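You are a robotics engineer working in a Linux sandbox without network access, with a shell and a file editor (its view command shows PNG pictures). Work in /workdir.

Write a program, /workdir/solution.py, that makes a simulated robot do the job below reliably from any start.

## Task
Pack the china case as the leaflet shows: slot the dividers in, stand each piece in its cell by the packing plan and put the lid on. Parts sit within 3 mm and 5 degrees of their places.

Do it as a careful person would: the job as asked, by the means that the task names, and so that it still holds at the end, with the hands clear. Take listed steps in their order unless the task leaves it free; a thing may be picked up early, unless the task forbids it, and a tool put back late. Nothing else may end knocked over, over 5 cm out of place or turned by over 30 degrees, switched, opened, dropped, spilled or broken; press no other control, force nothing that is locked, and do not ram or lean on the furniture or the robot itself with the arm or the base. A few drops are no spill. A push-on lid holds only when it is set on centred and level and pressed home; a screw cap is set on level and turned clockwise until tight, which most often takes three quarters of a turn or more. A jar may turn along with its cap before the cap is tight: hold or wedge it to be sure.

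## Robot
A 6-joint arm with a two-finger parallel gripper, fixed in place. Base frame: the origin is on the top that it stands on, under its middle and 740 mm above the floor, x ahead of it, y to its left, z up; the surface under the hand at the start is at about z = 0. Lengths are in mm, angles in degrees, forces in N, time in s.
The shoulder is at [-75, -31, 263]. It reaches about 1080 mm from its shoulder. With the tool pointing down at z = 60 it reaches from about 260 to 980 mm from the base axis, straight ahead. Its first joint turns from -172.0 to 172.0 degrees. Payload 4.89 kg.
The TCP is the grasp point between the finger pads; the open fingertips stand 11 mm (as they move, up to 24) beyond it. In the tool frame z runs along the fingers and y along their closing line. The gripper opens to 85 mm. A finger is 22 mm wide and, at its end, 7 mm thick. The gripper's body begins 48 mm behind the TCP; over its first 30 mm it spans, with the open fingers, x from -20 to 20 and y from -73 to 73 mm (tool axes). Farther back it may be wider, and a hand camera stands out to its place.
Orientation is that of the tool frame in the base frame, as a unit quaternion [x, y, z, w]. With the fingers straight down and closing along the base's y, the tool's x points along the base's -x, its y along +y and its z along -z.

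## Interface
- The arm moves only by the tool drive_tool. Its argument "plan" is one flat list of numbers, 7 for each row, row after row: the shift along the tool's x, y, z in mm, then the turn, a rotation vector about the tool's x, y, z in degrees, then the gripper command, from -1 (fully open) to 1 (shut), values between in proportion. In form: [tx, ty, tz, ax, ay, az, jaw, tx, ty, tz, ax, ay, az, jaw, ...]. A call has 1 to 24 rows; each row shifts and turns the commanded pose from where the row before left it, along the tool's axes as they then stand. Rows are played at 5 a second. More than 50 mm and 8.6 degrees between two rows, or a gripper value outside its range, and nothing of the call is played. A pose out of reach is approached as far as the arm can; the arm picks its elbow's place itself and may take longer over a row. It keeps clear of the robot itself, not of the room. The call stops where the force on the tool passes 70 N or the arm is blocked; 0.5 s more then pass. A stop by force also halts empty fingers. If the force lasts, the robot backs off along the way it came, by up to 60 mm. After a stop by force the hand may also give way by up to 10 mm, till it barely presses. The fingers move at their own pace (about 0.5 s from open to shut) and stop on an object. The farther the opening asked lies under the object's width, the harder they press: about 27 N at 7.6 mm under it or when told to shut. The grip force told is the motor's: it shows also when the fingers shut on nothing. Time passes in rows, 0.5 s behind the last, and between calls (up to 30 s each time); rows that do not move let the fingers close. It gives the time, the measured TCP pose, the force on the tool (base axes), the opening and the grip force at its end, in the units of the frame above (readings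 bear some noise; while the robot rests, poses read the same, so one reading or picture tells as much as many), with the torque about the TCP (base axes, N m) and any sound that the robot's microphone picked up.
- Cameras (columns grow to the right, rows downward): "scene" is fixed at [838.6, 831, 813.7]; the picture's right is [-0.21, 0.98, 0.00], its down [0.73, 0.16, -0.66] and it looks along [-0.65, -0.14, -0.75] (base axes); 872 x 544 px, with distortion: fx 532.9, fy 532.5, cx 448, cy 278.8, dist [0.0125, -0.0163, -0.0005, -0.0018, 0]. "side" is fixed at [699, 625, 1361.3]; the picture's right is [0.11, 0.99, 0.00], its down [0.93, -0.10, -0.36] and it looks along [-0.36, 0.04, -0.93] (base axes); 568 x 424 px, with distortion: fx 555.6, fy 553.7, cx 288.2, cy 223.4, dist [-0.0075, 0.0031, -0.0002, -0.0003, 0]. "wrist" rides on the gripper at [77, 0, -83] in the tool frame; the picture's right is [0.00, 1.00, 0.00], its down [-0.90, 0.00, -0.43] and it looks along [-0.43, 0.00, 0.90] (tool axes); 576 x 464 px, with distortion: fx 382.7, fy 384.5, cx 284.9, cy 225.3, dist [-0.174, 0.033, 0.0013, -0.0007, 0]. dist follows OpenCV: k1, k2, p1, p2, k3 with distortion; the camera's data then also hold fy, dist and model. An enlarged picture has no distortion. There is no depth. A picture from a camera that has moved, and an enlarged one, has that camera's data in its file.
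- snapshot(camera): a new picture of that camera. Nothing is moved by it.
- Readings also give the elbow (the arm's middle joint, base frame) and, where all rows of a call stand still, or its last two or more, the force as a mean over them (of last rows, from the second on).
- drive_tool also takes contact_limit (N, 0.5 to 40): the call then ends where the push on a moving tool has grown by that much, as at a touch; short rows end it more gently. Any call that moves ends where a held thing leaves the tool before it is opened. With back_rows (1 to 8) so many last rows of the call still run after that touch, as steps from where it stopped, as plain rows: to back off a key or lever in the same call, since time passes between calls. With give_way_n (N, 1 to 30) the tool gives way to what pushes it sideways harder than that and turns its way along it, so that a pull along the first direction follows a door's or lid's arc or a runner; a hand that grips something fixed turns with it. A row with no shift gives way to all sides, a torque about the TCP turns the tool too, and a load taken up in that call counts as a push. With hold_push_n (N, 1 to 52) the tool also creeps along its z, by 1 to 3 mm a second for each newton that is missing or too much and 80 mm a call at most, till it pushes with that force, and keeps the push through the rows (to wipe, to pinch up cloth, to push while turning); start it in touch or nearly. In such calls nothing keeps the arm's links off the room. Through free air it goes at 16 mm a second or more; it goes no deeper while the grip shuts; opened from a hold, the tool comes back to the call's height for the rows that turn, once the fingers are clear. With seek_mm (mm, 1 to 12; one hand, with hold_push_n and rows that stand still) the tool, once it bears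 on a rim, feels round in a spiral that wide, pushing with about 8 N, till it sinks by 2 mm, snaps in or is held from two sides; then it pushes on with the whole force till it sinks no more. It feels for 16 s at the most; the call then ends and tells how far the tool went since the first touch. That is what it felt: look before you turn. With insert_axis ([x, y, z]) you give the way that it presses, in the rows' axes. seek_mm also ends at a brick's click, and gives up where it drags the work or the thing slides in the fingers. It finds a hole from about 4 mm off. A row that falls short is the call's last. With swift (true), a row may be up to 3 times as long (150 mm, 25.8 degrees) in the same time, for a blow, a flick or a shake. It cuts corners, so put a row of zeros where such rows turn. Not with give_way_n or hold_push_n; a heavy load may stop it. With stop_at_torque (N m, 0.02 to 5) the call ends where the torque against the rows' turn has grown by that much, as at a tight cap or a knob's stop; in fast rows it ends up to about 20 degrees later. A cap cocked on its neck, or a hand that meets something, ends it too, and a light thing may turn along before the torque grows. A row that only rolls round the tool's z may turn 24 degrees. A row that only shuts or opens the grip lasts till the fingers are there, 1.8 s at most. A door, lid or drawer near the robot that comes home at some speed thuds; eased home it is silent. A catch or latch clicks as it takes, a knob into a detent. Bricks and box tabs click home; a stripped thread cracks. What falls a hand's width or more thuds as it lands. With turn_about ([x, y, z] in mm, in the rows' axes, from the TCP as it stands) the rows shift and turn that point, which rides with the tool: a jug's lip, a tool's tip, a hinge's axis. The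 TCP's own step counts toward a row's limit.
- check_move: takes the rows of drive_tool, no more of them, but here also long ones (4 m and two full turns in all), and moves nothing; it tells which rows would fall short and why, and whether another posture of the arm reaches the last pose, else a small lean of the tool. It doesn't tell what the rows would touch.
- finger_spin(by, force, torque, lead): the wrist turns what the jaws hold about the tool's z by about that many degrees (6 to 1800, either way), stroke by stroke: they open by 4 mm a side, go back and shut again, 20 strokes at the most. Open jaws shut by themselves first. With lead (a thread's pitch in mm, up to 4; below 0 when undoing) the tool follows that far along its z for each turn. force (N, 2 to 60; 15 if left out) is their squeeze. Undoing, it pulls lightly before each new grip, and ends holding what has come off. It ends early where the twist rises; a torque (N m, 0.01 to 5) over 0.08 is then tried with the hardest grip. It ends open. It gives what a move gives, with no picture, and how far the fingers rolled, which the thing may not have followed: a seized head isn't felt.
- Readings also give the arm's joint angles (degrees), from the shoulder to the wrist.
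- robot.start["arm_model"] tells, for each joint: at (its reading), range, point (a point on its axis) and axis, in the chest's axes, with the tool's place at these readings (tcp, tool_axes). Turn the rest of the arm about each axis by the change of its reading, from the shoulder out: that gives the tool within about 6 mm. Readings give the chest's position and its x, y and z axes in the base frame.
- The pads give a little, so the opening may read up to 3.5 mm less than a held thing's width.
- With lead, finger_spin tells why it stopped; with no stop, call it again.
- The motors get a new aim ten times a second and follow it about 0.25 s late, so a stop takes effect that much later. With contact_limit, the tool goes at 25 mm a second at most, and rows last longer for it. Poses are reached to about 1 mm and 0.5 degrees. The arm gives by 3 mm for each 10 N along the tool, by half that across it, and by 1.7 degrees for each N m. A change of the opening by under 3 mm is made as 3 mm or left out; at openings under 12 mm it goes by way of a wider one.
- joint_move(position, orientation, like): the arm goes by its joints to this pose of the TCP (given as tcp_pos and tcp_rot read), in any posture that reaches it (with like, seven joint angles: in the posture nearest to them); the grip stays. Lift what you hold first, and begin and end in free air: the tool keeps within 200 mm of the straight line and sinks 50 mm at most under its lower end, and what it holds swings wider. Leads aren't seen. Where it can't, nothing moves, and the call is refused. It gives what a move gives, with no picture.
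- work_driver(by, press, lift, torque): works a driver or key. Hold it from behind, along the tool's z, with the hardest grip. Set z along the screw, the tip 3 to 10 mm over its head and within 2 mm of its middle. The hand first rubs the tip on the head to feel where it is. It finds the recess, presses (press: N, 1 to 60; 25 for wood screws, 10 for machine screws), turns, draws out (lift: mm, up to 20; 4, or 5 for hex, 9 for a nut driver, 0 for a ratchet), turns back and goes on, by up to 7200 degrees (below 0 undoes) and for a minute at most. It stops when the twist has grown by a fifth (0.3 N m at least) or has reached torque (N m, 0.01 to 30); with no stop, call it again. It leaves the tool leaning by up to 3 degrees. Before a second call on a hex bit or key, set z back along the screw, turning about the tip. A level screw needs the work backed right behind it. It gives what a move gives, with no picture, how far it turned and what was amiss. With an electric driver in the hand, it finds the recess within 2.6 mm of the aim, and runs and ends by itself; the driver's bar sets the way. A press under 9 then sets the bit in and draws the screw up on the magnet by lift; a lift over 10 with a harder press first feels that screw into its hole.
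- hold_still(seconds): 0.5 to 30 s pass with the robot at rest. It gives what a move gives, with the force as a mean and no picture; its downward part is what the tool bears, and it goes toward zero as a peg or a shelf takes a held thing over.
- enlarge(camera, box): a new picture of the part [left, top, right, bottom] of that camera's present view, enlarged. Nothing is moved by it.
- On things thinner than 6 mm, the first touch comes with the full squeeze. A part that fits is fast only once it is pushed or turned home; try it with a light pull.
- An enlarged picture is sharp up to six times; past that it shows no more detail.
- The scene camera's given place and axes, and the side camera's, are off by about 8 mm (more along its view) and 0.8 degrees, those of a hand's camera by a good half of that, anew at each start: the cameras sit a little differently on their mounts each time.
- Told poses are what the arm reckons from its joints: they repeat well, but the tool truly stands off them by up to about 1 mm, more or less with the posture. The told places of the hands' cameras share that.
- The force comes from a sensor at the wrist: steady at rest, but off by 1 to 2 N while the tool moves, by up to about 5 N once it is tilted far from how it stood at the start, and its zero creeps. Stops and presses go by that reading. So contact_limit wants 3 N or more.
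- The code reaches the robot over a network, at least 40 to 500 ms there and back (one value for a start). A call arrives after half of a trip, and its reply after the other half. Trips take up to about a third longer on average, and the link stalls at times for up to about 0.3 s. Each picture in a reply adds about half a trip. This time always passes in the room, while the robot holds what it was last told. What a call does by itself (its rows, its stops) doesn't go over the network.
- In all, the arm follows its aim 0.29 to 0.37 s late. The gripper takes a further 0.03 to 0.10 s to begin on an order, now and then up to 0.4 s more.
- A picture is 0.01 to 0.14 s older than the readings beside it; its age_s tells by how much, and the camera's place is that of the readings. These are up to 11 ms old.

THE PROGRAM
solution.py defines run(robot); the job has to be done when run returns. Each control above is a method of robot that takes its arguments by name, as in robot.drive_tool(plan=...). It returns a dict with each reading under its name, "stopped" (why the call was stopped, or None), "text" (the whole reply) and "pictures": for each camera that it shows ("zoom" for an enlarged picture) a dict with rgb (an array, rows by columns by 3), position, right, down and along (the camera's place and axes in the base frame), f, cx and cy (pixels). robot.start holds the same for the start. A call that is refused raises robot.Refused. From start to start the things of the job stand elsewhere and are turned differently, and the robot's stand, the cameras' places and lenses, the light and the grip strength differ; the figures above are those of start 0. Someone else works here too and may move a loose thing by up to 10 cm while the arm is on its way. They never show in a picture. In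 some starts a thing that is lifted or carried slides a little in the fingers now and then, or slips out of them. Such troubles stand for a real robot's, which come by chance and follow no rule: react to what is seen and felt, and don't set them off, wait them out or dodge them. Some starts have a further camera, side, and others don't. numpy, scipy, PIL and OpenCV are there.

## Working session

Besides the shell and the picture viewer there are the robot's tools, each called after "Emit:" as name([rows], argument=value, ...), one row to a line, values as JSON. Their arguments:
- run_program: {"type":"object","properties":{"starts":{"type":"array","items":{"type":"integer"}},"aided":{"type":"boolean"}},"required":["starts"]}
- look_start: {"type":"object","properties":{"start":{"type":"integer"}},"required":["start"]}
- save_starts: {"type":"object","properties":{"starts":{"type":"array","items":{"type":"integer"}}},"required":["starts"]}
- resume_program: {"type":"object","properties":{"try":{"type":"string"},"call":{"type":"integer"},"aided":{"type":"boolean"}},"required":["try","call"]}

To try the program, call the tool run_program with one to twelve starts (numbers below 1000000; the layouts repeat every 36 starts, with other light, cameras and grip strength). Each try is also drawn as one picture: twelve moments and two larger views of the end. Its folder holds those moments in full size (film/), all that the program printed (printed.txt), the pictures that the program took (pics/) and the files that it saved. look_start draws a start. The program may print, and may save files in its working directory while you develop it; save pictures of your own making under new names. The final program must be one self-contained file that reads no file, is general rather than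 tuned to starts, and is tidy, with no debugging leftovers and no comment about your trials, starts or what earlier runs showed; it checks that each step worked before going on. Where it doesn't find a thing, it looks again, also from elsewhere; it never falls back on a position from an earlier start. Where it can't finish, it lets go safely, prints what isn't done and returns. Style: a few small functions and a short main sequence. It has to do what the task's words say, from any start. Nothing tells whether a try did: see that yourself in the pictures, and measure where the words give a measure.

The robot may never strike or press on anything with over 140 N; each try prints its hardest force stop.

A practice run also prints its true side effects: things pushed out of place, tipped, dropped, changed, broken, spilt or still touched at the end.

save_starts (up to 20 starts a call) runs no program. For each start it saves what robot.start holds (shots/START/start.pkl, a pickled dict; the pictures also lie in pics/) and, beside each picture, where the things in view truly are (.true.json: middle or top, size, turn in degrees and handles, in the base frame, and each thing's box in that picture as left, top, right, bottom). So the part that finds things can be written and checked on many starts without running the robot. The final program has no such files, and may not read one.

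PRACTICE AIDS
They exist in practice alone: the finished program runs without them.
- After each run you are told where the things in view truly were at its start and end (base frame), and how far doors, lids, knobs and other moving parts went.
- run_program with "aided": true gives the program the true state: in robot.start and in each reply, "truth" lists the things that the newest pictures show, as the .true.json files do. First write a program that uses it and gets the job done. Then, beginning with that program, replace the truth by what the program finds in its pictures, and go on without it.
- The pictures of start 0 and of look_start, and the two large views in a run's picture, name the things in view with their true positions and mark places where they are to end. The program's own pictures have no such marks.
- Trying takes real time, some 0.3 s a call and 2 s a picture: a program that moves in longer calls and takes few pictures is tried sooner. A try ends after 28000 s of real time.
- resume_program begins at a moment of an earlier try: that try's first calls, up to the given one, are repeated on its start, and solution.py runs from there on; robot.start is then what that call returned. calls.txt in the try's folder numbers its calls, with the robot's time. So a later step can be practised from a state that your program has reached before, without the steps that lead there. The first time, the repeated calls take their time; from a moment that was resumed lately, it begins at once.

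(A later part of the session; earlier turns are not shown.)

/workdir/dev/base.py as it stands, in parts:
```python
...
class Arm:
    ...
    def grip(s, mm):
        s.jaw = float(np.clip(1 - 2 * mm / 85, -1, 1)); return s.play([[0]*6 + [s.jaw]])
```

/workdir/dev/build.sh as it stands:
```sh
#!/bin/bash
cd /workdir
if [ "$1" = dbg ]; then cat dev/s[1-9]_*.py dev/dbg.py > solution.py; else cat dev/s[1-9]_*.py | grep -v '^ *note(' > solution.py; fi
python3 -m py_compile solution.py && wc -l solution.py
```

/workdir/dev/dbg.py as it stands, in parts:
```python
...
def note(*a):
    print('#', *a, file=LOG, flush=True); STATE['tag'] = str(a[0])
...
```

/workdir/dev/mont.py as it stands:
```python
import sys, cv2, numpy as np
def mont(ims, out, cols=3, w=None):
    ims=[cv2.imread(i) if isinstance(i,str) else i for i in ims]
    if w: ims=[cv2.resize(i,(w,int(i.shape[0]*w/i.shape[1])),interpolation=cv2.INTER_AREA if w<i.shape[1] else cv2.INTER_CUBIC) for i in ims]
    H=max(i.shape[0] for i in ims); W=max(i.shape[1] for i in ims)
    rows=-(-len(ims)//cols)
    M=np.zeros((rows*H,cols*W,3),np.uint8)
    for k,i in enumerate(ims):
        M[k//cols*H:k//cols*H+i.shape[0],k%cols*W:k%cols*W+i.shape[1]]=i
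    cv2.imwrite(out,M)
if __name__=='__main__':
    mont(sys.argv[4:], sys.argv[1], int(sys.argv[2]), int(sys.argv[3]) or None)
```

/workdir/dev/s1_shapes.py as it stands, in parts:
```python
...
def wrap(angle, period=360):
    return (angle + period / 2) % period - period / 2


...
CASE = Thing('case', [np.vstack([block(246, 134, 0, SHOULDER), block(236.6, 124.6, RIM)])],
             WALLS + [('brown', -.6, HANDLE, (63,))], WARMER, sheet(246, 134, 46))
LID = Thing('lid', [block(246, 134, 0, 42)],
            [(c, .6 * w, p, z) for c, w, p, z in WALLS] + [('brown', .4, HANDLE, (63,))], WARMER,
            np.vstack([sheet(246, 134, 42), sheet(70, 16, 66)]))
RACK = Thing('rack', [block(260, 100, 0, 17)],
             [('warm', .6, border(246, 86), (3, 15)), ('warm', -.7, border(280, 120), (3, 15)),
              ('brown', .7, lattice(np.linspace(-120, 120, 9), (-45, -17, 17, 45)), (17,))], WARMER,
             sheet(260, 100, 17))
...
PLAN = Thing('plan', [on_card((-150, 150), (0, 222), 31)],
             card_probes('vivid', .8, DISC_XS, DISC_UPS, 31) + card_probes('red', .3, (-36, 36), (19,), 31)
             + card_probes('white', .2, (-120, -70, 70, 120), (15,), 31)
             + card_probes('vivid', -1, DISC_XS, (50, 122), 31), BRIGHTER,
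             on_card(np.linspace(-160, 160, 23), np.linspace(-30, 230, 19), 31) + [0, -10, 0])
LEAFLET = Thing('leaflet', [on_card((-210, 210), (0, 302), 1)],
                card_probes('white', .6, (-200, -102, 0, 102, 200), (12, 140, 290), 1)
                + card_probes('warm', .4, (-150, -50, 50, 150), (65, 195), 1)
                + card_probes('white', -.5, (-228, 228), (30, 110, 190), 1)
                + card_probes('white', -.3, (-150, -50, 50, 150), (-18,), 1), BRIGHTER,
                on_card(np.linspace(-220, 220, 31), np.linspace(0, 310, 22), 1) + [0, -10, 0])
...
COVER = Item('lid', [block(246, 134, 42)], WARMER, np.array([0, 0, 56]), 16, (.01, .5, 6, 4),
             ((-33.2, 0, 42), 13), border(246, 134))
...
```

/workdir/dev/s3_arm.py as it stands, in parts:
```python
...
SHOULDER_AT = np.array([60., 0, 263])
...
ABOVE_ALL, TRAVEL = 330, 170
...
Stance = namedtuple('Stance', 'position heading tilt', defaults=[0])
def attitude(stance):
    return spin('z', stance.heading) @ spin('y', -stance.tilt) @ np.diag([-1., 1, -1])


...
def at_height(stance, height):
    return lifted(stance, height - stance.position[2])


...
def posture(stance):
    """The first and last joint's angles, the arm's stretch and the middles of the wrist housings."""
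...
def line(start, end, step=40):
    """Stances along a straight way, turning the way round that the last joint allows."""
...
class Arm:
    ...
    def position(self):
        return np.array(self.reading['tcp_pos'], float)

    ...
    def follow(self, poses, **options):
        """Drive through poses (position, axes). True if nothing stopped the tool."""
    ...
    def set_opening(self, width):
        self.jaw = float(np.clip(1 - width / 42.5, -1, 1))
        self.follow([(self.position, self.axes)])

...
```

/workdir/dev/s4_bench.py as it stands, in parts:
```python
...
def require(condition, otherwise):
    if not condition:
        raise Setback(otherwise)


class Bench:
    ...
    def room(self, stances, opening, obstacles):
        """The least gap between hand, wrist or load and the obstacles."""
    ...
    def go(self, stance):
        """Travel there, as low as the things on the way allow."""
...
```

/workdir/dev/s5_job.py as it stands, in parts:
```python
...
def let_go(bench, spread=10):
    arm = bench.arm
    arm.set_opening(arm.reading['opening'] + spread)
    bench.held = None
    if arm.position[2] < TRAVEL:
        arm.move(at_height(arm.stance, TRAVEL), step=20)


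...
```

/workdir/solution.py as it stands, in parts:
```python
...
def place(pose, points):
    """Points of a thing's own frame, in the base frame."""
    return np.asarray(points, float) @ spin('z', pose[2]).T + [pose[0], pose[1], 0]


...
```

```bash
cd /workdir; cat dev/s3_arm.py dev/s4_bench.py
```

```text
# ---------------------------------------------------------------- moving

SHOULDER_AT = np.array([60., 0, 263])
STAND = sheet(280, 356, 100) + [15, -42, 0]
ABOVE_ALL, TRAVEL = 330, 170
PAD, TIP = 12, 24  # beyond the TCP: where the pads take hold, and the shut fingers' ends

# The fingers point down; the camera faces along heading; tilt swings the fingers that way.
Stance = namedtuple('Stance', 'position heading tilt', defaults=[0])


def attitude(stance):
    return spin('z', stance.heading) @ spin('y', -stance.tilt) @ np.diag([-1., 1, -1])


def lifted(stance, by):
    return stance._replace(position=stance.position + [0, 0, by])


def at_height(stance, height):
    return lifted(stance, height - stance.position[2])


def grip_stance(pinch, heading, tilt):
    """The stance at which the ends of the pads close on this point."""
    return Stance(pinch - PAD * attitude(Stance(pinch, heading, tilt))[:, 2], heading, tilt)


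def posture(stance):
    """The first and last joint's angles, the arm's stretch and the middles of the wrist housings."""
    axes = attitude(stance)
    centre = stance.position - 242 * axes[:, 2]
    out = centre - SHOULDER_AT
    swing = np.degrees(np.arctan2(out[1], out[0]) - np.arcsin(min(134 / np.hypot(out[0], out[1]), 1)))
    across = spin('z', swing)[:, 1]
    link = np.cross(axes[:, 2], across)
    link /= np.linalg.norm(link)
    roll = np.degrees(np.arctan2(np.cross(-link, axes[:, 0]) @ axes[:, 2], -link @ axes[:, 0]))
    inner = centre - 100 * link - 134 * across
    ahead = (inner - SHOULDER_AT) @ spin('z', swing)[:, 0]
    return swing, roll, np.hypot(ahead, inner[2] - SHOULDER_AT[2]) * np.sign(ahead), np.array([centre, centre - 100 * link, inner])


def in_reach(stance):
    _, roll, stretch, _ = posture(stance)
    return abs(roll) < 169 and 170 < stretch < 803


def hand(opening):
    """Balls (x, y, z, radius in the tool's frame) that cover the fingers, the gripper and its camera."""
    half = opening / 2
    balls = [(x, side * (half + 4), z, 6) for x in (-6, 6) for side in (-1, 1) for z in (16, 0)]
    balls += [ball for side in (-1, 1) for ball in ((0, side * (half + 14), -28, 14), (0, side * 52, -63, 23))]
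    return np.array(balls + [(0, 0, -95, 42), (0, 0, -150, 45), (72, 0, -103, 36)], float)


def line(start, end, step=40):
    """Stances along a straight way, turning the way round that the last joint allows."""
    swings = [posture(stance)[0] for stance in (start, end)]
    ends = np.array([[*s.position, swing + wrap(s.heading - swing), s.tilt] for s, swing in zip((start, end), swings)])
    way = ends[1] - ends[0]
    count = int(max(np.linalg.norm(way[:3]) / step, np.hypot(*way[3:]) / 7.5)) + 1
    return [Stance(p[:3], *p[3:]) for p in np.linspace(*ends, count + 1)[1:]]


def route(start, end, height):
    """The corners of a way up, across at this height and down; drawn in where the arm is too short up there."""
    legs = []
    for stance in (start, end):
        low = at_height(stance, max(stance.position[2], TRAVEL))
        high = at_height(stance, max(stance.position[2], height))
        while posture(high)[2] > 803:
            high = high._replace(position=high.position - (high.position - SHOULDER_AT) * [.01, .01, 0])
        legs.append([stance, low, high])
    return legs[0] + legs[1][::-1]


class Arm:
    def __init__(self, robot):
        self.robot, self.reading = robot, robot.start
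        self.jaw, self.mount = -1., np.zeros(6)

    @property
    def position(self):
        return np.array(self.reading['tcp_pos'], float)

    @property
    def axes(self):
        return Rotation.from_quat(self.reading['tcp_rot']).as_matrix()

    @property
    def stance(self):
        heading = np.degrees(np.arctan2(-self.axes[0, 1], self.axes[1, 1]))
        return Stance(self.position, heading, np.degrees(np.arcsin(self.axes[:, 2] @ spin('z', heading)[:, 0])))

    def follow(self, poses, **options):
        """Drive through poses (position, axes). True if nothing stopped the tool."""
        rows, at, axes = [], self.position, self.axes
        for position, new_axes in poses:
            turn = Rotation.from_matrix(axes.T @ new_axes).as_rotvec(degrees=True)
            rows.append([*axes.T @ (position - at), *turn, self.jaw])
            at, axes = position, new_axes
        for first in range(0, len(rows), 24):
            self.reading = self.robot.drive_tool(plan=np.ravel(rows[first:first + 24]).tolist(), **options)
            if self.reading['stopped']:
                return False
        return True

    def move(self, stance, step=40, **options):
        return self.follow([(s.position, attitude(s)) for s in line(self.stance, stance, step)], **options)

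    def feel_down(self, stance, step=5, force=4):
        """Go down gently to the stance or to the first touch. Gives the height that is left over."""
        self.move(stance, step, contact_limit=force)
        return self.position[2] - stance.position[2]

    def settle(self, stance):
        """The joints stick within half a degree: twice the same swing onto the stance cancels that."""
        axes = attitude(stance)
        aside = (stance.position + [3, 3, 8], axes @ Rotation.from_rotvec([1.5, 1.5, 2], degrees=True).as_matrix())
        for _ in range(2):
            self.follow([aside, (stance.position, axes)])

    def wiggle(self, size, stance):
        """Feel about with a light push, along, across and by turning."""
        here, beats = self.position, np.linspace(0, 2 * np.pi, 25)[1:]
        way = [Stance(here + place((0, 0, stance.heading), [size * np.sin(t), size * np.sin(3 * t), 0]),
                      stance.heading + .4 * size * np.sin(2 * t), stance.tilt) for t in beats]
        down = self.axes.T @ [0, 0, -1]
        self.follow([(s.position, attitude(s)) for s in way], hold_push_n=3.5, insert_axis=down.tolist())

    def set_opening(self, width):
        self.jaw = float(np.clip(1 - width / 42.5, -1, 1))
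        self.follow([(self.position, self.axes)])

    def look(self, camera='wrist'):
        height, width = self.robot.start['pictures'][camera]['rgb'].shape[:2]
        picture = self.robot.enlarge(camera=camera, box=[0, 0, width, height])['pictures']['zoom']
        return View(picture, self.mount if camera == 'wrist' else np.zeros(6))


# ---------------------------------------------------------------- the table

class Setback(Exception):
    """A step did not work out; it may be tried again."""


def require(condition, otherwise):
    if not condition:
        raise Setback(otherwise)


class Bench:
    """What is known of the things on the table, and the ways of the hand among them."""

    def __init__(self, robot):
        self.arm = Arm(robot)
        self.poses, self.loose, self.packed = {}, [], {}
        self.held = None  # the item in the fingers and the stance at which it was taken
        self.cameras = [camera for camera in ('scene', 'side') if camera in robot.start['pictures']]
        eye, along = (np.array(robot.start['pictures']['scene'][key]) for key in ('position', 'along'))
        self.middle = (eye - along * eye[2] / along[2]) * [1, 1, 0]

    @property
    def case(self):
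        return self.poses[CASE.name]

    def cell_floor(self, cell):
        return place(self.case, [*cell, FLOOR])

    def obstacles(self):
        points = [place(self.poses[thing.name], thing.bulk) for thing in (CASE, LID, RACK, PLAN, LEAFLET)
                  if thing.name in self.poses]
        feet = [sighting.foot for sighting in self.loose] + [self.cell_floor(cell) for cell in self.packed]
        return cKDTree(np.vstack([STAND, *points, *(rings((22, 62), (22, 50), count=20) + foot for foot in feet)]))

    def room(self, stances, opening, obstacles):
        """The least gap between hand, wrist or load and the obstacles."""
        balls = hand(opening)
        if self.held:
            item, taken = self.held
            load = (item.bottom - item.pinch) @ attitude(taken._replace(heading=0)) + [0, 0, PAD]
            balls = np.vstack([balls, np.c_[load, np.full(len(load), 3)]])
        middles = [np.vstack([s.position + balls[:, :3] @ attitude(s).T, posture(s)[3]]) for s in stances]
        return (obstacles.query(middles)[0] - np.r_[balls[:, 3], 50, 50, 50]).min()

    def choose(self, stances, opening, wanted=12):
        """The first stance that is in reach and has the room wanted, else the roomiest."""
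        obstacles, best = self.obstacles(), (-8, None)
        for stance in stances:
            if in_reach(stance) and in_reach(at_height(stance, max(TRAVEL, stance.position[2]))):
                room = self.room([stance], opening, obstacles)
                if room >= wanted:
                    return stance
                best = max(best, (room, stance), key=lambda option: option[0])
        note('WARN tight', best)
        require(best[1], 'the hand cannot get there')
        return best[1]

    def go(self, stance):
        """Travel there, as low as the things on the way allow."""
        obstacles, start, ways = self.obstacles(), self.arm.stance, []
        for height in (TRAVEL, 220, 275, ABOVE_ALL):
            corners = route(start, stance, height)
            aloft = [s for a, b in zip(corners[1:4], corners[2:5]) for s in line(a, b, 20)]
            ways.append((min(self.room(aloft, self.arm.reading['opening'], obstacles), 12), -height, corners))
        note('go' if max(w[0] for w in ways) > 8 else 'WARN go', np.round([w[0] for w in ways]))
        corners = max(ways, key=lambda way: way[:2])[2]
        for last, corner in zip(corners, corners[1:]):
            if np.linalg.norm(corner.position - last.position) + abs(wrap(corner.heading - last.heading)) > 2:
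                require(self.arm.move(corner), 'the arm was stopped on its way, or lost its load')

    def look_at(self, spot, height, heading):
        """A view from above, facing along heading or the opposite way as nearly as can be."""
        heading += 180 * (abs(wrap(heading - self.arm.stance.heading)) > 90)
        turns = (0, 180, 30, -30, 150, -150, 60, -60, 90, -90)
        self.go(self.choose((Stance(place((*spot[:2], heading + turn), [-short, 0, height]), heading + turn)
                             for short in (0, 50, 100, 150, 220, 300) for turn in turns), 85))
        return self.arm.look()

    def tour(self):
        """Views of the whole table from the hand, beginning near it."""
        bearing = np.degrees(np.arctan2(self.middle[1], self.middle[0] - SHOULDER_AT[0]))
        stops = [Stance(place((*SHOULDER_AT[:2], bearing + turn), [out, 0, ABOVE_ALL]), bearing + turn + facing)
                 for turn in (-42, -14, 14, 42) for out, facing in ((480, 0), (790, 0), (420, 140))]
        self.arm.set_opening(85)
        while stops:
            stops.sort(key=lambda stop: -apart(stop.position, self.arm.position))
            self.go(stops.pop())
            yield self.arm.look()

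    def all_views(self):
        return chain(map(self.arm.look, self.cameras), self.tour())

    def glimpse(self, view, thing):
        """Roughly where a thing is, and how well its colours fit there."""
        return search(view, thing, self.middle, 620, range(0, 360 if thing is PLAN or thing is LEAFLET else 180, 5))

    def guesses(self, thing):
        if thing.name in self.poses:
            yield self.poses[thing.name]
        for view in self.all_views():
            score, pose = self.glimpse(view, thing)
            if score > .4:
                yield pose

    def find(self, thing, height=220):
        """Go and look at a thing: where it was, else where the fixed cameras or a tour show it."""
        self.arm.set_opening(85)
        for guess in self.guesses(thing):
            for _ in range(2):
                view = self.look_at(guess, height, guess[2] + 90)
                pose, sure = pin_down(view, thing, guess)
                if apart(pose, guess) < 25:
                    break
                guess = pose
            if sure:
                before = self.poses.get(thing.name, pose)[2]
                self.poses[thing.name] = np.array([*pose[:2], before + wrap(pose[2] - before, 180)])
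                return view
        raise Setback(f'the {thing.name} is not to be seen')

    def note_pieces(self, view):
        """Add the pieces that this view shows standing on the table, or in a cell that isn't packed yet."""
        for seen in spot_pieces(view, self.middle, 620):
            if within(self.case, seen.foot, 130, 75):
                if any(apart(seen.foot, self.cell_floor(cell)) < 28 for cell in self.packed):
                    continue
                seen = next(iter(spot_pieces(view, seen.foot + [0, 0, FLOOR], 40)), seen)
            self.loose = distinct(self.loose + [seen])

    def claim_piece(self, kind):
        """Where a loose piece of this kind was seen; it is struck off the list."""
        views = self.tour()
        while not any(seen.kind == kind for seen in self.loose):
            view = next(views, None)
            require(view, f'no {KINDS[kind].item.name} is to be seen')
            self.note_pieces(view)
        return self.loose.pop([seen.kind for seen in self.loose].index(kind)).foot
```

```bash
cd /workdir; cat dev/s5_job.py dev/dbg.py dev/env.py dev/sum.py dev/show.py
```

```text
# ---------------------------------------------------------------- handling

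TILTS = (0, -10, -20, 10, -30, 20, -38, -45)


def approach(bench, item, foot, headings, spread):
    """Open the fingers and bring them over an item; the hand leans only for want of reach or room."""
    stance = bench.choose((grip_stance(place((*foot[:2], heading), item.pinch + [0, 0, foot[2]]), heading, tilt)
                           for tilt in TILTS for heading in headings), item.width + spread, 3)
    note('approach', item.name, stance.position.round(), round(stance.heading), stance.tilt)
    bench.arm.set_opening(item.width + spread)
    bench.go(lifted(stance, 50))
    return stance


def take(bench, item, stance):
    """Come down round an item, grip it and lift it."""
    arm = bench.arm
    arm.move(lifted(stance, 45))
    require(arm.feel_down(stance) < 2.5, f'something is in the way at the {item.name}')
    arm.set_opening(0)
    require(-4 < arm.reading['opening'] - item.width < 1.7 and arm.reading['opening'] > 1.5, f'the fingers missed the {item.name}')
    bench.held = item, stance
    note('gripped', item.name)
    require(arm.move(at_height(stance, TRAVEL), step=20), f'the {item.name} slipped out of the fingers')


def carry(bench, spot, turns):
    """Bring the held item to the case and look how it lies in the fingers. Gives the stance that seats it at spot."""
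    arm, (item, taken) = bench.arm, bench.held

    def seat(heading, slid=np.zeros(4)):
        pinch = item.pinch - spin('y', -slid[3]) @ slid[:3] + [0, 0, spot[2]]
        return grip_stance(place((*place(bench.case, spot)[:2], heading), pinch), heading, taken.tilt + slid[3])

    headings = sorted(bench.case[2] + np.array(turns), key=lambda heading: abs(wrap(heading - taken.heading)))
    heading = bench.choose((at_height(seat(heading), TRAVEL) for heading in headings), item.width).heading
    lens = attitude(Stance(None, 0, taken.tilt)) @ [77, 0, -83]
    ahead = lens[0] + (TRAVEL + lens[2] - RIM) * np.tan(np.radians(25 + taken.tilt))
    bench.go(bench.choose((Stance(place((*bench.case[:2], heading), [-ahead * part, 0, TRAVEL + up]), heading, taken.tilt)
                           for part in (1, .6, 0) for up in (0, 50)), item.width))
    view = arm.look()
    require(item is COVER or stands_still(view, bench.case), 'the case has moved')
    level = arm.axes @ attitude(Stance(None, 0, taken.tilt)).T
    slid, met = in_fingers(view, item, arm.position + PAD * arm.axes[:, 2], level)
    note('slid', item.name, slid.round(1), round(met, 2))
    require(item.end or met > .55, f'the {item.name} does not sit right in the fingers')
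    bench.go(at_height(seat(heading, slid), TRAVEL))
    return seat(heading, slid)


def insert(bench, seat, depth, spare):
    """Lower the held item into a snug seat this deep, feeling for the way in if it lands on the rim."""
    arm, over = bench.arm, lifted(seat, depth + 12)
    if arm.feel_down(over) > 2.5:
        return False
    arm.settle(over)
    left = arm.feel_down(lifted(seat, -2), step=2, force=3) - 2
    for size in (1, 1.6, 2.4):
        if left < spare or arm.reading['opening'] < 1.5:
            break
        arm.wiggle(size, seat)
        left = arm.feel_down(at_height(arm.stance, seat.position[2] - 2), step=2, force=3) - 2
        note('wiggled', size, round(left, 1))
    note('seated', round(left, 1))
    return left < spare


def let_go(bench, spread=10):
    arm = bench.arm
    arm.set_opening(arm.reading['opening'] + spread)
    bench.held = None
    if arm.position[2] < TRAVEL:
        arm.move(at_height(arm.stance, TRAVEL), step=20)


def press(bench, point, heading):
    """Press on a point with the shut fingers. Gives how much too high it stays."""
    arm, aim = bench.arm, Stance(point + [0, 0, TIP], heading)
    arm.set_opening(0)
    bench.go(lifted(bench.choose((aim, aim._replace(heading=heading + 180)), 0, -5), 45))
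    aim = aim._replace(heading=arm.stance.heading)
    arm.feel_down(lifted(aim, 6), force=8)
    left = arm.feel_down(lifted(aim, -4), step=1, force=10) - 4
    arm.move(at_height(aim, TRAVEL), step=20)
    note('pressed', round(left, 1))
    return left


def recover(bench):
    """After a setback: put back what is still held, and look round."""
    arm = bench.arm
    if bench.held and arm.reading['opening'] > 1.5:
        item, taken = bench.held
        arm.move(at_height(arm.stance, TRAVEL), step=10)
        bench.go(at_height(taken, TRAVEL))
        if item is LONG or item is SHORT:
            insert(bench, taken, 12, 3)
        arm.feel_down(lifted(taken, -3), step=3, force=6)
    let_go(bench, 14)
    arm.set_opening(85)
    arm.look('scene')
    if CASE.name in bench.poses:
        view = bench.look_at(arm.position, 280, arm.stance.heading)
        bench.find(CASE)
        bench.note_pieces(view)


# ---------------------------------------------------------------- the job

def survey(bench):
    """Find the things, the side of the case that bears the label, and how the wrist camera truly sits."""
    arm = bench.arm
    arm.move(at_height(arm.stance, ABOVE_ALL))
    fixed = [arm.look(camera) for camera in bench.cameras]
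    for thing in (PLAN, LEAFLET, LID, RACK, CASE):
        score, pose = max((bench.glimpse(view, thing) for view in fixed), key=lambda found: found[0])
        note('glimpse', thing.name, round(score, 2), pose.round())
        if score > .45:
            bench.poses[thing.name] = pose
    bench.find(CASE, ABOVE_ALL)
    case, views = bench.case, []
    above = Stance(np.array([*case[:2], ABOVE_ALL]), 0)
    for turn in range(-150, 151, 60):
        bench.go(above._replace(heading=posture(above)[0] + turn))
        views.append(arm.look())
    for side, back, height in ((90, 115, 200), (90, -10, 170), (-90, -10, 170), (-90, 115, 200)):
        bench.go(bench.choose((Stance(place(case + [0, 0, side + turn], [-back, 0, height + up]), case[2] + side + turn)
                               for up in (0, 50, 100) for turn in (0, 15, -15, 30, -30)), 85))
        views.append(arm.look())
    case, mount, met = calibrate(views, case)
    note('calibrate', case.round(2), mount.round(2), met.round(2))
    require(met.min() > .45, 'the case did not stay in its place')
    arm.mount[:] = mount
    labels = [label_share(views, case + [0, 0, turn]) for turn in (0, 180)]
    note('labels', np.round(labels, 2))
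    require(max(labels) > max(.1, 3 * min(labels)), 'the label on the case is not to be seen')
    bench.poses[CASE.name] = case + [0, 0, 180 * np.argmax(labels)]
    for view in views[:6]:
        bench.note_pieces(view)
    note('pieces', ' '.join('%s(%.0f,%.0f)' % (s.kind, *s.foot[:2]) for s in bench.loose))


def study_plan(bench):
    for view in bench.all_views():
        plan = read_plan(view, bench.glimpse(view, PLAN)[1])
        if plan:
            return plan
    raise Setback('the packing plan cannot be read')


def slot_divider(bench, item, along):
    bench.find(CASE)
    view = bench.find(RACK)
    found = [pose for seen, pose in spot_dividers(view, bench.poses[RACK.name]) if seen is item]
    require(found, f'no {item.name} is in the rack')
    pose = refine([view], item, min(found, key=lambda pose: apart(pose, SHOULDER_AT)), (5, 3, 2, 1), (3, 3, 1))[0]
    take(bench, item, approach(bench, item, [*pose[:2], 0], (pose[2], pose[2] + 180), 16))
    seat = carry(bench, [along, 0, FLOOR - 5], (0, 180) if item is LONG else (90, 270))
    require(insert(bench, seat, RIM - FLOOR, 14), f'the {item.name} does not go into its slots')
    let_go(bench)
    left = press(bench, place((*bench.cell_floor((along, 0))[:2], seat.heading), [16, 0, RIM]), seat.heading)
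    require(abs(left) < 1.8, f'the {item.name} is not home')


def pack_piece(bench, kind, cell):
    arm, item = bench.arm, KINDS[kind].item
    foot = bench.claim_piece(kind)
    headings = arm.stance.heading + np.array(sorted(range(-180, 180, 15), key=abs))
    stance = approach(bench, item, foot, headings, 11 if foot[2] else 16)
    found = [seen.foot for seen in spot_pieces(arm.look(), foot, 45) if seen.kind == kind and apart(seen.foot, foot) < 20]
    require(found, f'the {item.name} is no longer there')
    take(bench, item, grip_stance(found[0] + item.pinch, *stance[1:]))
    seat = carry(bench, [*cell, FLOOR], (45, 135, 225, 315))
    require(arm.feel_down(lifted(seat, 7)) < 2.5, f'the {item.name} does not go into its cell')
    left = arm.feel_down(lifted(seat, -5), step=1.5, force=3) - 5
    note('placed', round(left, 1))
    require(arm.reading['stopped'], f'the {item.name} finds no floor')
    let_go(bench)
    arm.set_opening(85)
    check_cell(bench, bench.look_at(bench.cell_floor(cell), TRAVEL, seat.heading), kind, cell)


def check_cell(bench, view, kind, cell):
    """A piece that stands off the middle of its cell counts as loose again."""
    foot = piece_in_cell(view, kind, bench.cell_floor(cell))
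    require(foot is not None, f'the {KINDS[kind].item.name} does not stand in its cell')
    if apart(foot, bench.cell_floor(cell)) > 2:
        bench.loose.insert(0, Sighting(9, kind, foot))
        raise Setback(f'the {KINDS[kind].item.name} stands off the middle of its cell')
    bench.packed[cell] = kind


def close_lid(bench):
    view = bench.find(CASE)
    for cell, kind in bench.packed.items():
        piece_in_cell(view, kind, bench.cell_floor(cell))
    bench.find(LID)
    pose = bench.poses.pop(LID.name)
    take(bench, COVER, approach(bench, COVER, [*pose[:2], 0], (pose[2], pose[2] + 180), 20))
    seat = carry(bench, [0, 0, SHOULDER], (0, 180))
    require(insert(bench, seat, RIM - SHOULDER, 3), 'the lid does not go on')
    let_go(bench, 20)
    require(abs(press(bench, place(bench.case, [0, 0, SHOULDER + 66]), seat.heading)) < 1.8, 'the lid is not home')


def persist(bench, step, *details):
    for _ in range(5):
        try:
            return step(bench, *details)
        except Setback as setback:
            note('SETBACK', setback)
            reason = setback
            recover(bench)
    raise reason


def run(robot):
    bench = Bench(robot)
    persist(bench, survey)
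    plan = persist(bench, study_plan)
    persist(bench, slot_divider, LONG, 0)
    for along in (-PITCH, 0, PITCH):
        persist(bench, slot_divider, SHORT, along)
    for kind, cell in plan:
        persist(bench, pack_piece, kind, cell)
    persist(bench, close_lid)
    bench.arm.set_opening(85)
    bench.look_at(bench.case, 280, bench.case[2] + 90)


# ---------------------------------------------------------------- development only
import pickle, time, traceback
LOG = open('log.txt', 'w'); STATE = {}
np.set_printoptions(precision=2, suppress=True, linewidth=200)
def note(*a):
    print('#', *a, file=LOG, flush=True); STATE['tag'] = str(a[0])
class Rec:
    def __init__(s, r):
        s.r = r; s.start = r.start; s.Refused = r.Refused; s.pics = []; s.n = 0; s.last = r.start; s.seen = {}
    def __getattr__(s, name):
        def f(**k):
            x = getattr(s.r, name)(**k); s.n += 1
            if 'tcp_pos' in x: s.last = x
            p = np.array(s.last['tcp_pos']); A = Rotation.from_quat(s.last['tcp_rot']).as_matrix(); h = np.degrees(np.arctan2(-A[0, 1], A[1, 1]))
            held = ''
            T = [t for t in x.get('truth') or [] if 'rack' not in t['name'] and t['name'] != 'china case']
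            if T and s.last['grip_force'] > 5:
                t = min(T, key=lambda t: np.linalg.norm(t['centre'] - p))
                if np.linalg.norm(t['centre'] - p) < 90: held = '| %s %s yaw %.0f tilt %s' % (t['name'], np.round(spin('z', -h) @ (t['centre'] - p), 1), wrap(t['yaw'] - h, 180), t['tilt'])
            if name == 'enlarge':
                s.pics.append(dict(n=s.n, tag=STATE.get('tag'), camera=k['camera'], pic=x['pictures']['zoom'], truth=x.get('truth'), pos=p, axes=A, opening=s.last['opening']))
                print(s.n, 'pic', k['camera'], held, file=LOG, flush=True)
            else:
                o = ' '.join('%s=%s' % (a[:7], b) for a, b in k.items() if a != 'plan')
                snd = [l for l in x['text'].split('\n') if 'sound' in l.lower() or 'heard' in l.lower() or 'short' in l.lower()]
                print(s.n, 't%.0f' % x['clock'], 'r%d' % (len(k.get('plan', [])) // 7), o, p, 'h%.1f' % h, 'F', x['ft_force'], 'T', x['ft_torque'], 'o', x['opening'], (x['stopped'] or '')[:50], *snd, held, file=LOG, flush=True)
            return x
        return f
_run, _Bench = run, Bench
class Bench(_Bench):
    def __init__(s, r):
        super().__init__(r); STATE['bench'] = s
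def run(robot):
    rec = Rec(robot); t0 = time.process_time()
    try:
        _run(rec)
    except Exception:
        traceback.print_exc(file=LOG); print('CRASH', traceback.format_exc()[-300:])
    note('cpu', round(time.process_time() - t0))
    b = STATE['bench']
    STATE['bench'].arm.look('scene'); final_report(rec)
    pickle.dump(dict(pics=rec.pics, mount=b.arm.mount, poses=b.poses), open('log.pkl', 'wb')); LOG.close()
def final_report(rec):
    T = {}
    for p in rec.pics[-2:]:
        for t in p['truth'] or []: T[(t['name'], tuple(t['centre']))] = t
    note('final', [(t['name'], t['centre'], t['yaw'], t['tilt']) for t in T.values()])
import sys,time,pickle,glob; sys.path.insert(0,'/workdir/dev')
from mont import *
def note(*a): pass
exec(''.join(open(f).read() for f in sorted(glob.glob('/workdir/dev/s[1-9]_*.py'))))
np.set_printoptions(precision=2,suppress=True,linewidth=170)
def load(r,s): 
    L=pickle.load(open(f'/workdir/runs/{r}_start{s}/log.pkl','rb')); L['P']={p['n']:p for p in L['pics']}; return L
def V(L,n): return View(L['P'][n]['pic'],L['mount'])
import sys,glob,re,pickle,numpy as np
for d in sorted(glob.glob('/workdir/runs/%s_*'%sys.argv[1]),key=lambda d:int(d.split('start')[-1])):
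    try: T=open(d+'/log.txt').read().split('\n')
    except Exception as e: print(d,'no log'); continue
    print('==',d.split('/')[-1]); last=None; out=[]
    for i,l in enumerate(T):
        if l.startswith('# gripped') or ' o 85' in l or l.startswith('# approach'): last=None
        m=re.search(r'\| (.*?) \[(.*?)\] yaw (\S+) tilt (\S+)',l)
        if m:
            cur=np.array([*map(float,m[2].split()),float(m[4])])
            if last is not None and last[0]==m[1] and np.abs(cur-last[1]).max()>1.9 and ' o 0.0' not in l: out.append('  SHIFT@%s %s %s->%s'%(l.split()[0],m[1],last[1],cur))
            last=(m[1],cur)
        if re.match(r'# (SETBACK|wiggled|cpu|WARN)|Traceback|\S*(Error|Setback|Refused|StopIt)',l): out.append('  @%s %s'%(next((x.split()[0] for x in T[i::-1] if x[:1].isdigit()),''),l[:170]))
        if l.startswith('# slid'):
            v=np.array(re.search(r'\[(.*?)\]',l)[1].split(),float)
            if np.abs(v).max()>2.5: out.append('  '+l+'  '+next(x for x in T[i::-1] if ' pic ' in x).split('|')[-1])
        if 'held thing left' in l: out.append('  SLIP '+l[:70])
        if l.startswith('# sits'):
            v=np.array(re.search(r'\[(.*?)\]',l)[1].split(),float)
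            if np.hypot(*v)>1.5: out.append('  '+l)
    print('\n'.join(out[:int(sys.argv[2]) if len(sys.argv)>2 else 25]))
import sys,pickle,glob; sys.path.insert(0,'/workdir/dev')
from mont import *
ims=[]
for a in sys.argv[3:]:
    if ':' in a:
        r,s=a.split(':'); P={p['n']:p for p in pickle.load(open(f'/workdir/runs/{r}_start{s}/log.pkl','rb'))['pics']}; continue
    n=min(P,key=lambda k:abs(k-int(a))); im=P[n]['pic']['rgb'][...,::-1].copy(); cv2.putText(im,f'{s}:{n}',(5,25),0,.9,(0,255,255),2); ims.append(im)
mont(ims,'/workdir/v/a.png',int(sys.argv[1]),int(sys.argv[2]))
```

```bash
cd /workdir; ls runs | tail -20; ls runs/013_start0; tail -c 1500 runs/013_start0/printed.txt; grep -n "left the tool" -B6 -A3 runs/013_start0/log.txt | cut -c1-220
```

```text
003_start1
004_start1
007_start1
008_start1
008_start12
008_start22
008_start25
009_start1
010_start1
011_start1
012_start0
012_start12
012_start16
012_start22
012_start23
012_start25
013_start0
013_start12
013_start22
013_start3
calls.txt
film
film.png
log.pkl
log.txt
pics
printed.txt
solution.py
CRASH ind)
  File "solution.py", line 754, in claim_piece
    require(view, f'no {KINDS[kind].item.name} is to be seen')
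    ~~~~~~~^^^^^^^^^^^^^^^^^^^^^^^^^^^^^^^^^^^^^^^^^^^^^^^^^^^
  File "solution.py", line 627, in require
    raise Setback(otherwise)
<run_path>.Setback: no blue egg cup is to be seen

351-230 t385 r2  [460.2 898.8 117.6] h-144.4 F [0.1, -0.5, 0.6] T [0.02, 0.01, 0.05] o 61.0  
352-231 pic wrist 
353-232 t386 r1  [459.2 898.7 112.7] h-145.0 F [-0.3, -0.9, 0.9] T [0.07, -0.01, 0.06] o 61.0  
354-233 t389 r10 contact=4 [460.1 897.7  68. ] h-144.5 F [-0.2, -0.4, 0.8] T [0.01, 0.0, 0.04] o 61.0  
355-234 t391 r1  [459.9 897.7  68.3] h-144.4 F [-0.3, -0.5, 0.9] T [0.03, -0.02, 0.02] o 44.0  | egg cup [ -5.   -1.7 -37.3] yaw -10 tilt 0
356-# gripped blue egg cup
357:235 t393 r6  [460.1 898.6 151. ] h-144.5 F [0.0, -0.7, -0.1] T [0.08, -0.03, 0.04] o 33.3 stopped in row 6: the held thing left the tool; th 
358-# SETBACK the blue egg cup slipped out of the fingers
359-236 t394 r2  [460.  898.5 169.7] h-144.5 F [-0.6, -0.7, 0.0] T [0.07, -0.09, 0.02] o 0.0  
360-# go [12 12 12 12]
```

```bash
cd /workdir; mkdir -p old; cp -r dev/s[1-9]_*.py old/; python3 - <<'E'
import re
p='dev/s3_arm.py'; s=open(p).read()
a=s.index('def route('); b=s.index('class Arm')
s=s[:a]+'''def drawn_in(stance):
    """The stance, moved towards the shoulder as far as the arm is too short for it."""
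    while posture(stance)[2] > STRETCH:
        stance = stance._replace(position=stance.position - (stance.position - SHOULDER_AT) * [.002, .002, 0])
    return stance


def route(start, end, height):
    """The legs of a way: up, higher up, across at this height, down and further down."""
    up, down = ([at_height(s, max(s.position[2], z)) for z in (-np.inf, TRAVEL, height)] for s in (start, end))
    corners = up + down[::-1]
    return [[drawn_in(stance) for stance in line(a, b, 36)] for a, b in zip(corners, corners[1:])]


'''+s[b:]
s=s.replace("ABOVE_ALL, TRAVEL = 330, 170\n","ABOVE_ALL, TRAVEL, STRETCH = 330, 170, 805\n")
s=s.replace("170 < stretch < 803","170 < stretch < STRETCH")
s=s.replace("np.hypot(*way[3:]) / 7.5)","np.hypot(*way[3:]) / 7)")
s=s.replace('''    def move(self, stance, step=40, **options):
        return self.follow([(s.position, attitude(s)) for s in line(self.stance, stance, step)], **options)
''','''    def travel(self, stances, **options):
        """Drive through stances. True if the tool got to the last."""
        return (self.follow([(s.position, attitude(s)) for s in stances], **options)
                and np.linalg.norm(self.position - stances[-1].position) < 8)

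    def move(self, stance, step=36, **options):
        return self.travel([drawn_in(s) for s in line(self.stance, stance, step)], **options)
''')
s=s.replace('''        self.follow([(s.position, attitude(s)) for s in way], hold_push_n=3.5, insert_axis=down.tolist())''','''        self.travel(way, hold_push_n=3.5, insert_axis=down.tolist())''')
s=s.replace("def line(start, end, step=40):","def line(start, end, step):")
open(p,'w').write(s)

p='dev/s4_bench.py'; s=open(p).read()
a=s.index('    def go('); b=s.index('    def look_at')
s=s[:a]+'''    def go(self, stance):
        """Travel there, as low as the things on the way allow."""
        arm, obstacles = self.arm, self.obstacles()
        ways = [route(arm.stance, stance, height) for height in (TRAVEL, 220, 275, ABOVE_ALL)]
        rooms = [min(self.room(sum(legs[1:4], []), arm.reading['opening'], obstacles), 14) for legs in ways]
        note('go' if max(rooms) > 8 else 'WARN go', np.round(rooms))
        for leg in ways[np.argmax(rooms)]:
            if len(leg) > 1 or np.linalg.norm(leg[0].position - arm.position) + abs(wrap(leg[0].heading - arm.stance.heading)) > 3:
                require(arm.move(leg[-1]), 'the arm was stopped on its way, or lost its load')

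'''+s[b:]
open(p,'w').write(s)
E
grep -n "in_reach\|\.move(" dev/s[45]*.py | cut -c1-170
```

```text
dev/s4_bench.py:52:            if in_reach(stance) and in_reach(at_height(stance, max(TRAVEL, stance.position[2]))):
dev/s4_bench.py:69:                require(arm.move(leg[-1]), 'the arm was stopped on its way, or lost its load')
dev/s5_job.py:21:    arm.move(lifted(stance, 45))
dev/s5_job.py:27:    require(arm.move(at_height(stance, TRAVEL), step=20), f'the {item.name} slipped out of the fingers')
dev/s5_job.py:76:        arm.move(at_height(arm.stance, TRAVEL), step=20)
dev/s5_job.py:87:    arm.move(at_height(aim, TRAVEL), step=20)
dev/s5_job.py:97:        arm.move(at_height(arm.stance, TRAVEL), step=10)
dev/s5_job.py:116:    arm.move(at_height(arm.stance, ABOVE_ALL))
```

```bash
cd /workdir; python3 - <<'E'
p='dev/s3_arm.py'; s=open(p).read()
a=s.index('def line('); b=s.index('class Arm')
s=s[:a]+'''def drawn_in(stance):
    """The stance, moved towards the shoulder as far as the arm is too short for it."""
    while posture(stance)[2] > STRETCH + 4:
        stance = stance._replace(position=stance.position - (stance.position - SHOULDER_AT) * [.001, .001, 0])
    return stance


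def line(start, end, step):
    """Stances along a straight way, turning the way round that the last joint allows."""
    swings = [posture(stance)[0] for stance in (start, end)]
    ends = np.array([[*s.position, swing + wrap(s.heading - swing), s.tilt] for s, swing in zip((start, end), swings)])
    way = ends[1] - ends[0]
    count = int(max(np.linalg.norm(way[:3]) / step, np.hypot(*way[3:]) / 7)) + 1
    return [drawn_in(Stance(p[:3], *p[3:])) for p in np.linspace(*ends, count + 1)[1:]]


def route(start, end, height):
    """The corners of a way: up, higher up, across at this height, down and further down."""
    up, down = ([drawn_in(at_height(s, max(s.position[2], z))) for z in (-np.inf, TRAVEL, height)] for s in (start, end))
    return up + down[::-1]


'''+s[b:]
s=s.replace("return self.travel([drawn_in(s) for s in line(self.stance, stance, step)], **options)","return self.travel(line(self.stance, stance, step), **options)")
s=s.replace("330, 170, 805","330, 170, 803")
open(p,'w').write(s)
p='dev/s4_bench.py'; s=open(p).read()
a=s.index('    def go('); b=s.index('    def look_at')
s=s[:a]+'''    def go(self, stance):
        """Travel there, as low as the things on the way allow."""
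        arm, obstacles = self.arm, self.obstacles()
        ways = [route(arm.stance, stance, height) for height in (TRAVEL, 220, 275, ABOVE_ALL)]
        aloft = [[s for a, b in zip(way[1:4], way[2:5]) for s in line(a, b, 20)] for way in ways]
        rooms = [min(self.room(stances, arm.reading['opening'], obstacles), 12) for stances in aloft]
        note('go' if max(rooms) > 8 else 'WARN go', np.round(rooms))
        corners = ways[np.argmax(rooms)]
        for last, corner in zip(corners, corners[1:]):
            if np.linalg.norm(corner.position - last.position) + abs(wrap(corner.heading - last.heading)) > 2:
                require(arm.move(corner), 'the arm was stopped on its way, or lost its load')

'''+s[b:]
open(p,'w').write(s)
E
cat dev/s[1-3]_*.py > solution.py; cat >> solution.py <<'E'
def note(*a): pass
def run(robot):
    arm=Arm(robot)
    arm.move(at_height(arm.stance,330))
    sw=posture(arm.stance)[0]
    base=Stance(place((60,0,sw+10),[800,0,330]),sw+150,-45)
    print(arm.move(base), arm.reading['joint angles'] if 'joint angles' in arm.reading else list(arm.reading))
    for tilt in (-45,-60):
      for rel in (150,165,172,178,-175,-168,-150):
        out=[]
        for st in (800,804,808,811,814,816):
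            lo,hi=800,1200
            for _ in range(20):
                m=(lo+hi)/2; s=Stance(place((60,0,sw+10),[m,0,66]),sw+rel,tilt); s=s._replace(heading=posture(s)[0]+rel)
                lo,hi=(m,hi) if posture(s)[2]<st else (lo,m)
            h=arm.stance; rows=[]; at,ax=arm.position,arm.axes
            sws=posture(h)[0]
            for k in np.linspace(0,1,9)[1:]:
                q=Stance(h.position+(s.position-h.position)*k,h.heading+k*(posture(s)[0]+rel-(sws+wrap(h.heading-sws))),h.tilt+k*(s.tilt-h.tilt))
                if k<1: q=q._replace(position=q.position-(q.position-SHOULDER_AT)*[.12,.12,0])
                A=attitude(q); rows+= [*ax.T@(q.position-at),*Rotation.from_matrix(ax.T@A).as_rotvec(degrees=True),-1]; at,ax=q.position,A
            t=robot.check_move(plan=[float(x) for x in rows])['text']
            out.append('%d:%s'%(m,'ok' if 'short' not in t or 'no row' in t.lower() or 'none' in t.lower() else 'X'))
            if rel==150 and tilt==-45 and st in (800,816): print(t[:300])
        print(tilt,rel,round(posture(s)[1]),*out)
E
echo
```

```text
(no output)
```

Emit:
run_program(starts=[1], aided=true)

```text
start 1: the program ran to its end; ended at 19 s after 86 calls; force stops 0; side effects: none; picture: runs/014_start1/film.png
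truly, at the start (base frame, mm): china case middle [542.0, -221.0, 25.0], turned -48.0 degrees; long divider middle [542.0, 48.0, 26.0], turned -50.0 degrees; short divider middle [441.0, 60.0, 26.0], turned -50.0 degrees; short divider middle [535.0, -52.0, 26.0], turned -50.0 degrees; short divider middle [515.0, 26.0, 26.0], turned -50.0 degrees; egg cup middle [663.0, -111.0, 31.0], turned -85.0 degrees; egg cup middle [642.0, -519.0, 31.0], turned -30.0 degrees; egg cup middle [766.0, -291.0, 31.0], turned 85.0 degrees; egg cup middle [752.0, -150.0, 31.0], turned -65.0 degrees; cordial cup middle [479.0, -379.0, 32.0], turned -37.0 degrees; cordial cup middle [913.0, -406.0, 32.0], turned -143.0 degrees; salt shaker middle [750.0, -460.0, 33.0], turned 139.0 degrees; pepper shaker middle [445.0, -469.0, 33.0], turned -177.0 degrees; china case lid middle [284.0, -14.0, 33.0], turned -41.0 degrees
truly, at the end (base frame, mm): china case middle [542.0, -221.0, 25.0], turned -48.0 degrees; long divider middle [542.0, 48.0, 26.0], turned -50.0 degrees; short divider middle [441.0, 60.0, 26.0], turned -50.0 degrees; short divider middle [535.0, -52.0, 26.0], turned -50.0 degrees; short divider middle [515.0, 26.0, 26.0], turned -50.0 degrees; egg cup middle [663.0, -111.0, 31.0], turned -85.0 degrees; egg cup middle [642.0, -519.0, 31.0], turned -30.0 degrees; egg cup middle [766.0, -291.0, 31.0], turned 85.0 degrees; egg cup middle [752.0, -150.0, 31.0], turned -65.0 degrees; cordial cup middle [479.0, -379.0, 32.0], turned -37.0 degrees; cordial cup middle [913.0, -406.0, 32.0], turned -143.0 degrees; salt shaker middle [750.0, -460.0, 33.0], turned 139.0 degrees; pepper shaker middle [445.0, -469.0, 33.0], turned -177.0 degrees; china case lid middle [284.0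, -14.0, 33.0], turned -41.0 degrees
True [-76.1, 33.8, 0.0, 83.0, 155.1, 116.0, -151.1]
every row is in reach
every row is in reach
-45 150 -159 1021:ok 1025:ok 1029:ok 1032:ok 1035:ok 1037:ok
-45 165 -170 1036:ok 1040:ok 1044:ok 1047:ok 1050:ok 1052:ok
-45 172 -175 1041:ok 1045:ok 1049:ok 1052:ok 1055:ok 1057:ok
-45 178 -179 1044:X 1048:X 1052:X 1055:X 1058:X 1060:X
-45 -175 176 1046:X 1050:X 1054:X 1057:X 1060:X 1062:X
-45 -168 171 1046:X 1050:X 1054:X 1057:X 1060:X 1062:X
-45 -150 158 1042:X 1046:X 1050:X 1052:X 1055:X 1057:X
-60 150 -165 1024:ok 1028:ok 1032:ok 1035:ok 1038:ok 1040:ok
-60 165 -173 1041:ok 1045:ok 1050:ok 1053:ok 1056:ok 1058:ok
-60 172 -177 1047:ok 1051:ok 1055:ok 1058:ok 1061:ok 1063:ok
-60 178 -179 1050:X 1055:X 1059:X 1062:X 1065:X 1067:X
-60 -175 177 1053:X 1057:X 1061:X 1064:X 1067:X 1069:X
-60 -168 174 1054:X 1058:X 1062:X 1065:X 1068:X 1070:X
-60 -150 164 1049:X 1052:X 1056:X 1059:X 1062:X 1064:X
```

```bash
cd /workdir; python3 - <<'E'
p='dev/s3_arm.py'; s=open(p).read()
s=s.replace("330, 170, 803","330, 170, 806").replace("abs(roll) < 169","abs(roll) < 172")
s=s.replace('''    def look(self, camera''','''    def grip(self):
        """Shut the fingers. True if something is between them."""
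        self.set_opening(0)
        return self.reading['opening'] > 1.5

    def look(self, camera''')
open(p,'w').write(s)

p='dev/s4_bench.py'; s=open(p).read()
s=s.replace('''        points = [place(self.poses[thing.name], thing.bulk) for thing in (CASE, LID, RACK, PLAN, LEAFLET)
                  if thing.name in self.poses]''','''        points = [place(self.poses[thing.name], thing.bulk) for thing in (CASE, LID, RACK, PLAN, LEAFLET)
                  if thing.name in self.poses and not (thing is LID and self.held and self.held[0] is COVER)]''')
open(p,'w').write(s)

p='dev/s5_job.py'; s=open(p).read()
s=s.replace('''    arm.set_opening(0)
    require(-4 < arm.reading['opening'] - item.width < 1.7 and arm.reading['opening'] > 1.5, f'the fingers missed the {item.name}')
''','''    require(arm.grip() and -4 < arm.reading['opening'] - item.width < 1.7, f'the fingers missed the {item.name}')
''')
s=s.replace("if bench.held and arm.reading['opening'] > 1.5:","if bench.held and arm.grip():")
s=s.replace("sorted(range(-180, 180, 15), key=abs)","sorted(range(-180, 180, 8), key=abs)")
s=s.replace("pose = bench.poses.pop(LID.name)","pose = bench.poses[LID.name]")
s=s.replace('''    note('slid', item.name, slid.round(1), round(met, 2))
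''','''    note('slid', item.name, slid.round(1), round(met, 2), taken.tilt)
    slid[3] *= abs(slid[3]) > 4.5 or item is COVER
''')
s=s.replace('''    let_go(bench, 20)
''','''    let_go(bench, 20)
    del bench.poses[LID.name]
''')
open(p,'w').write(s)
E
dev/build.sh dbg
```

```text
1047 solution.py
```

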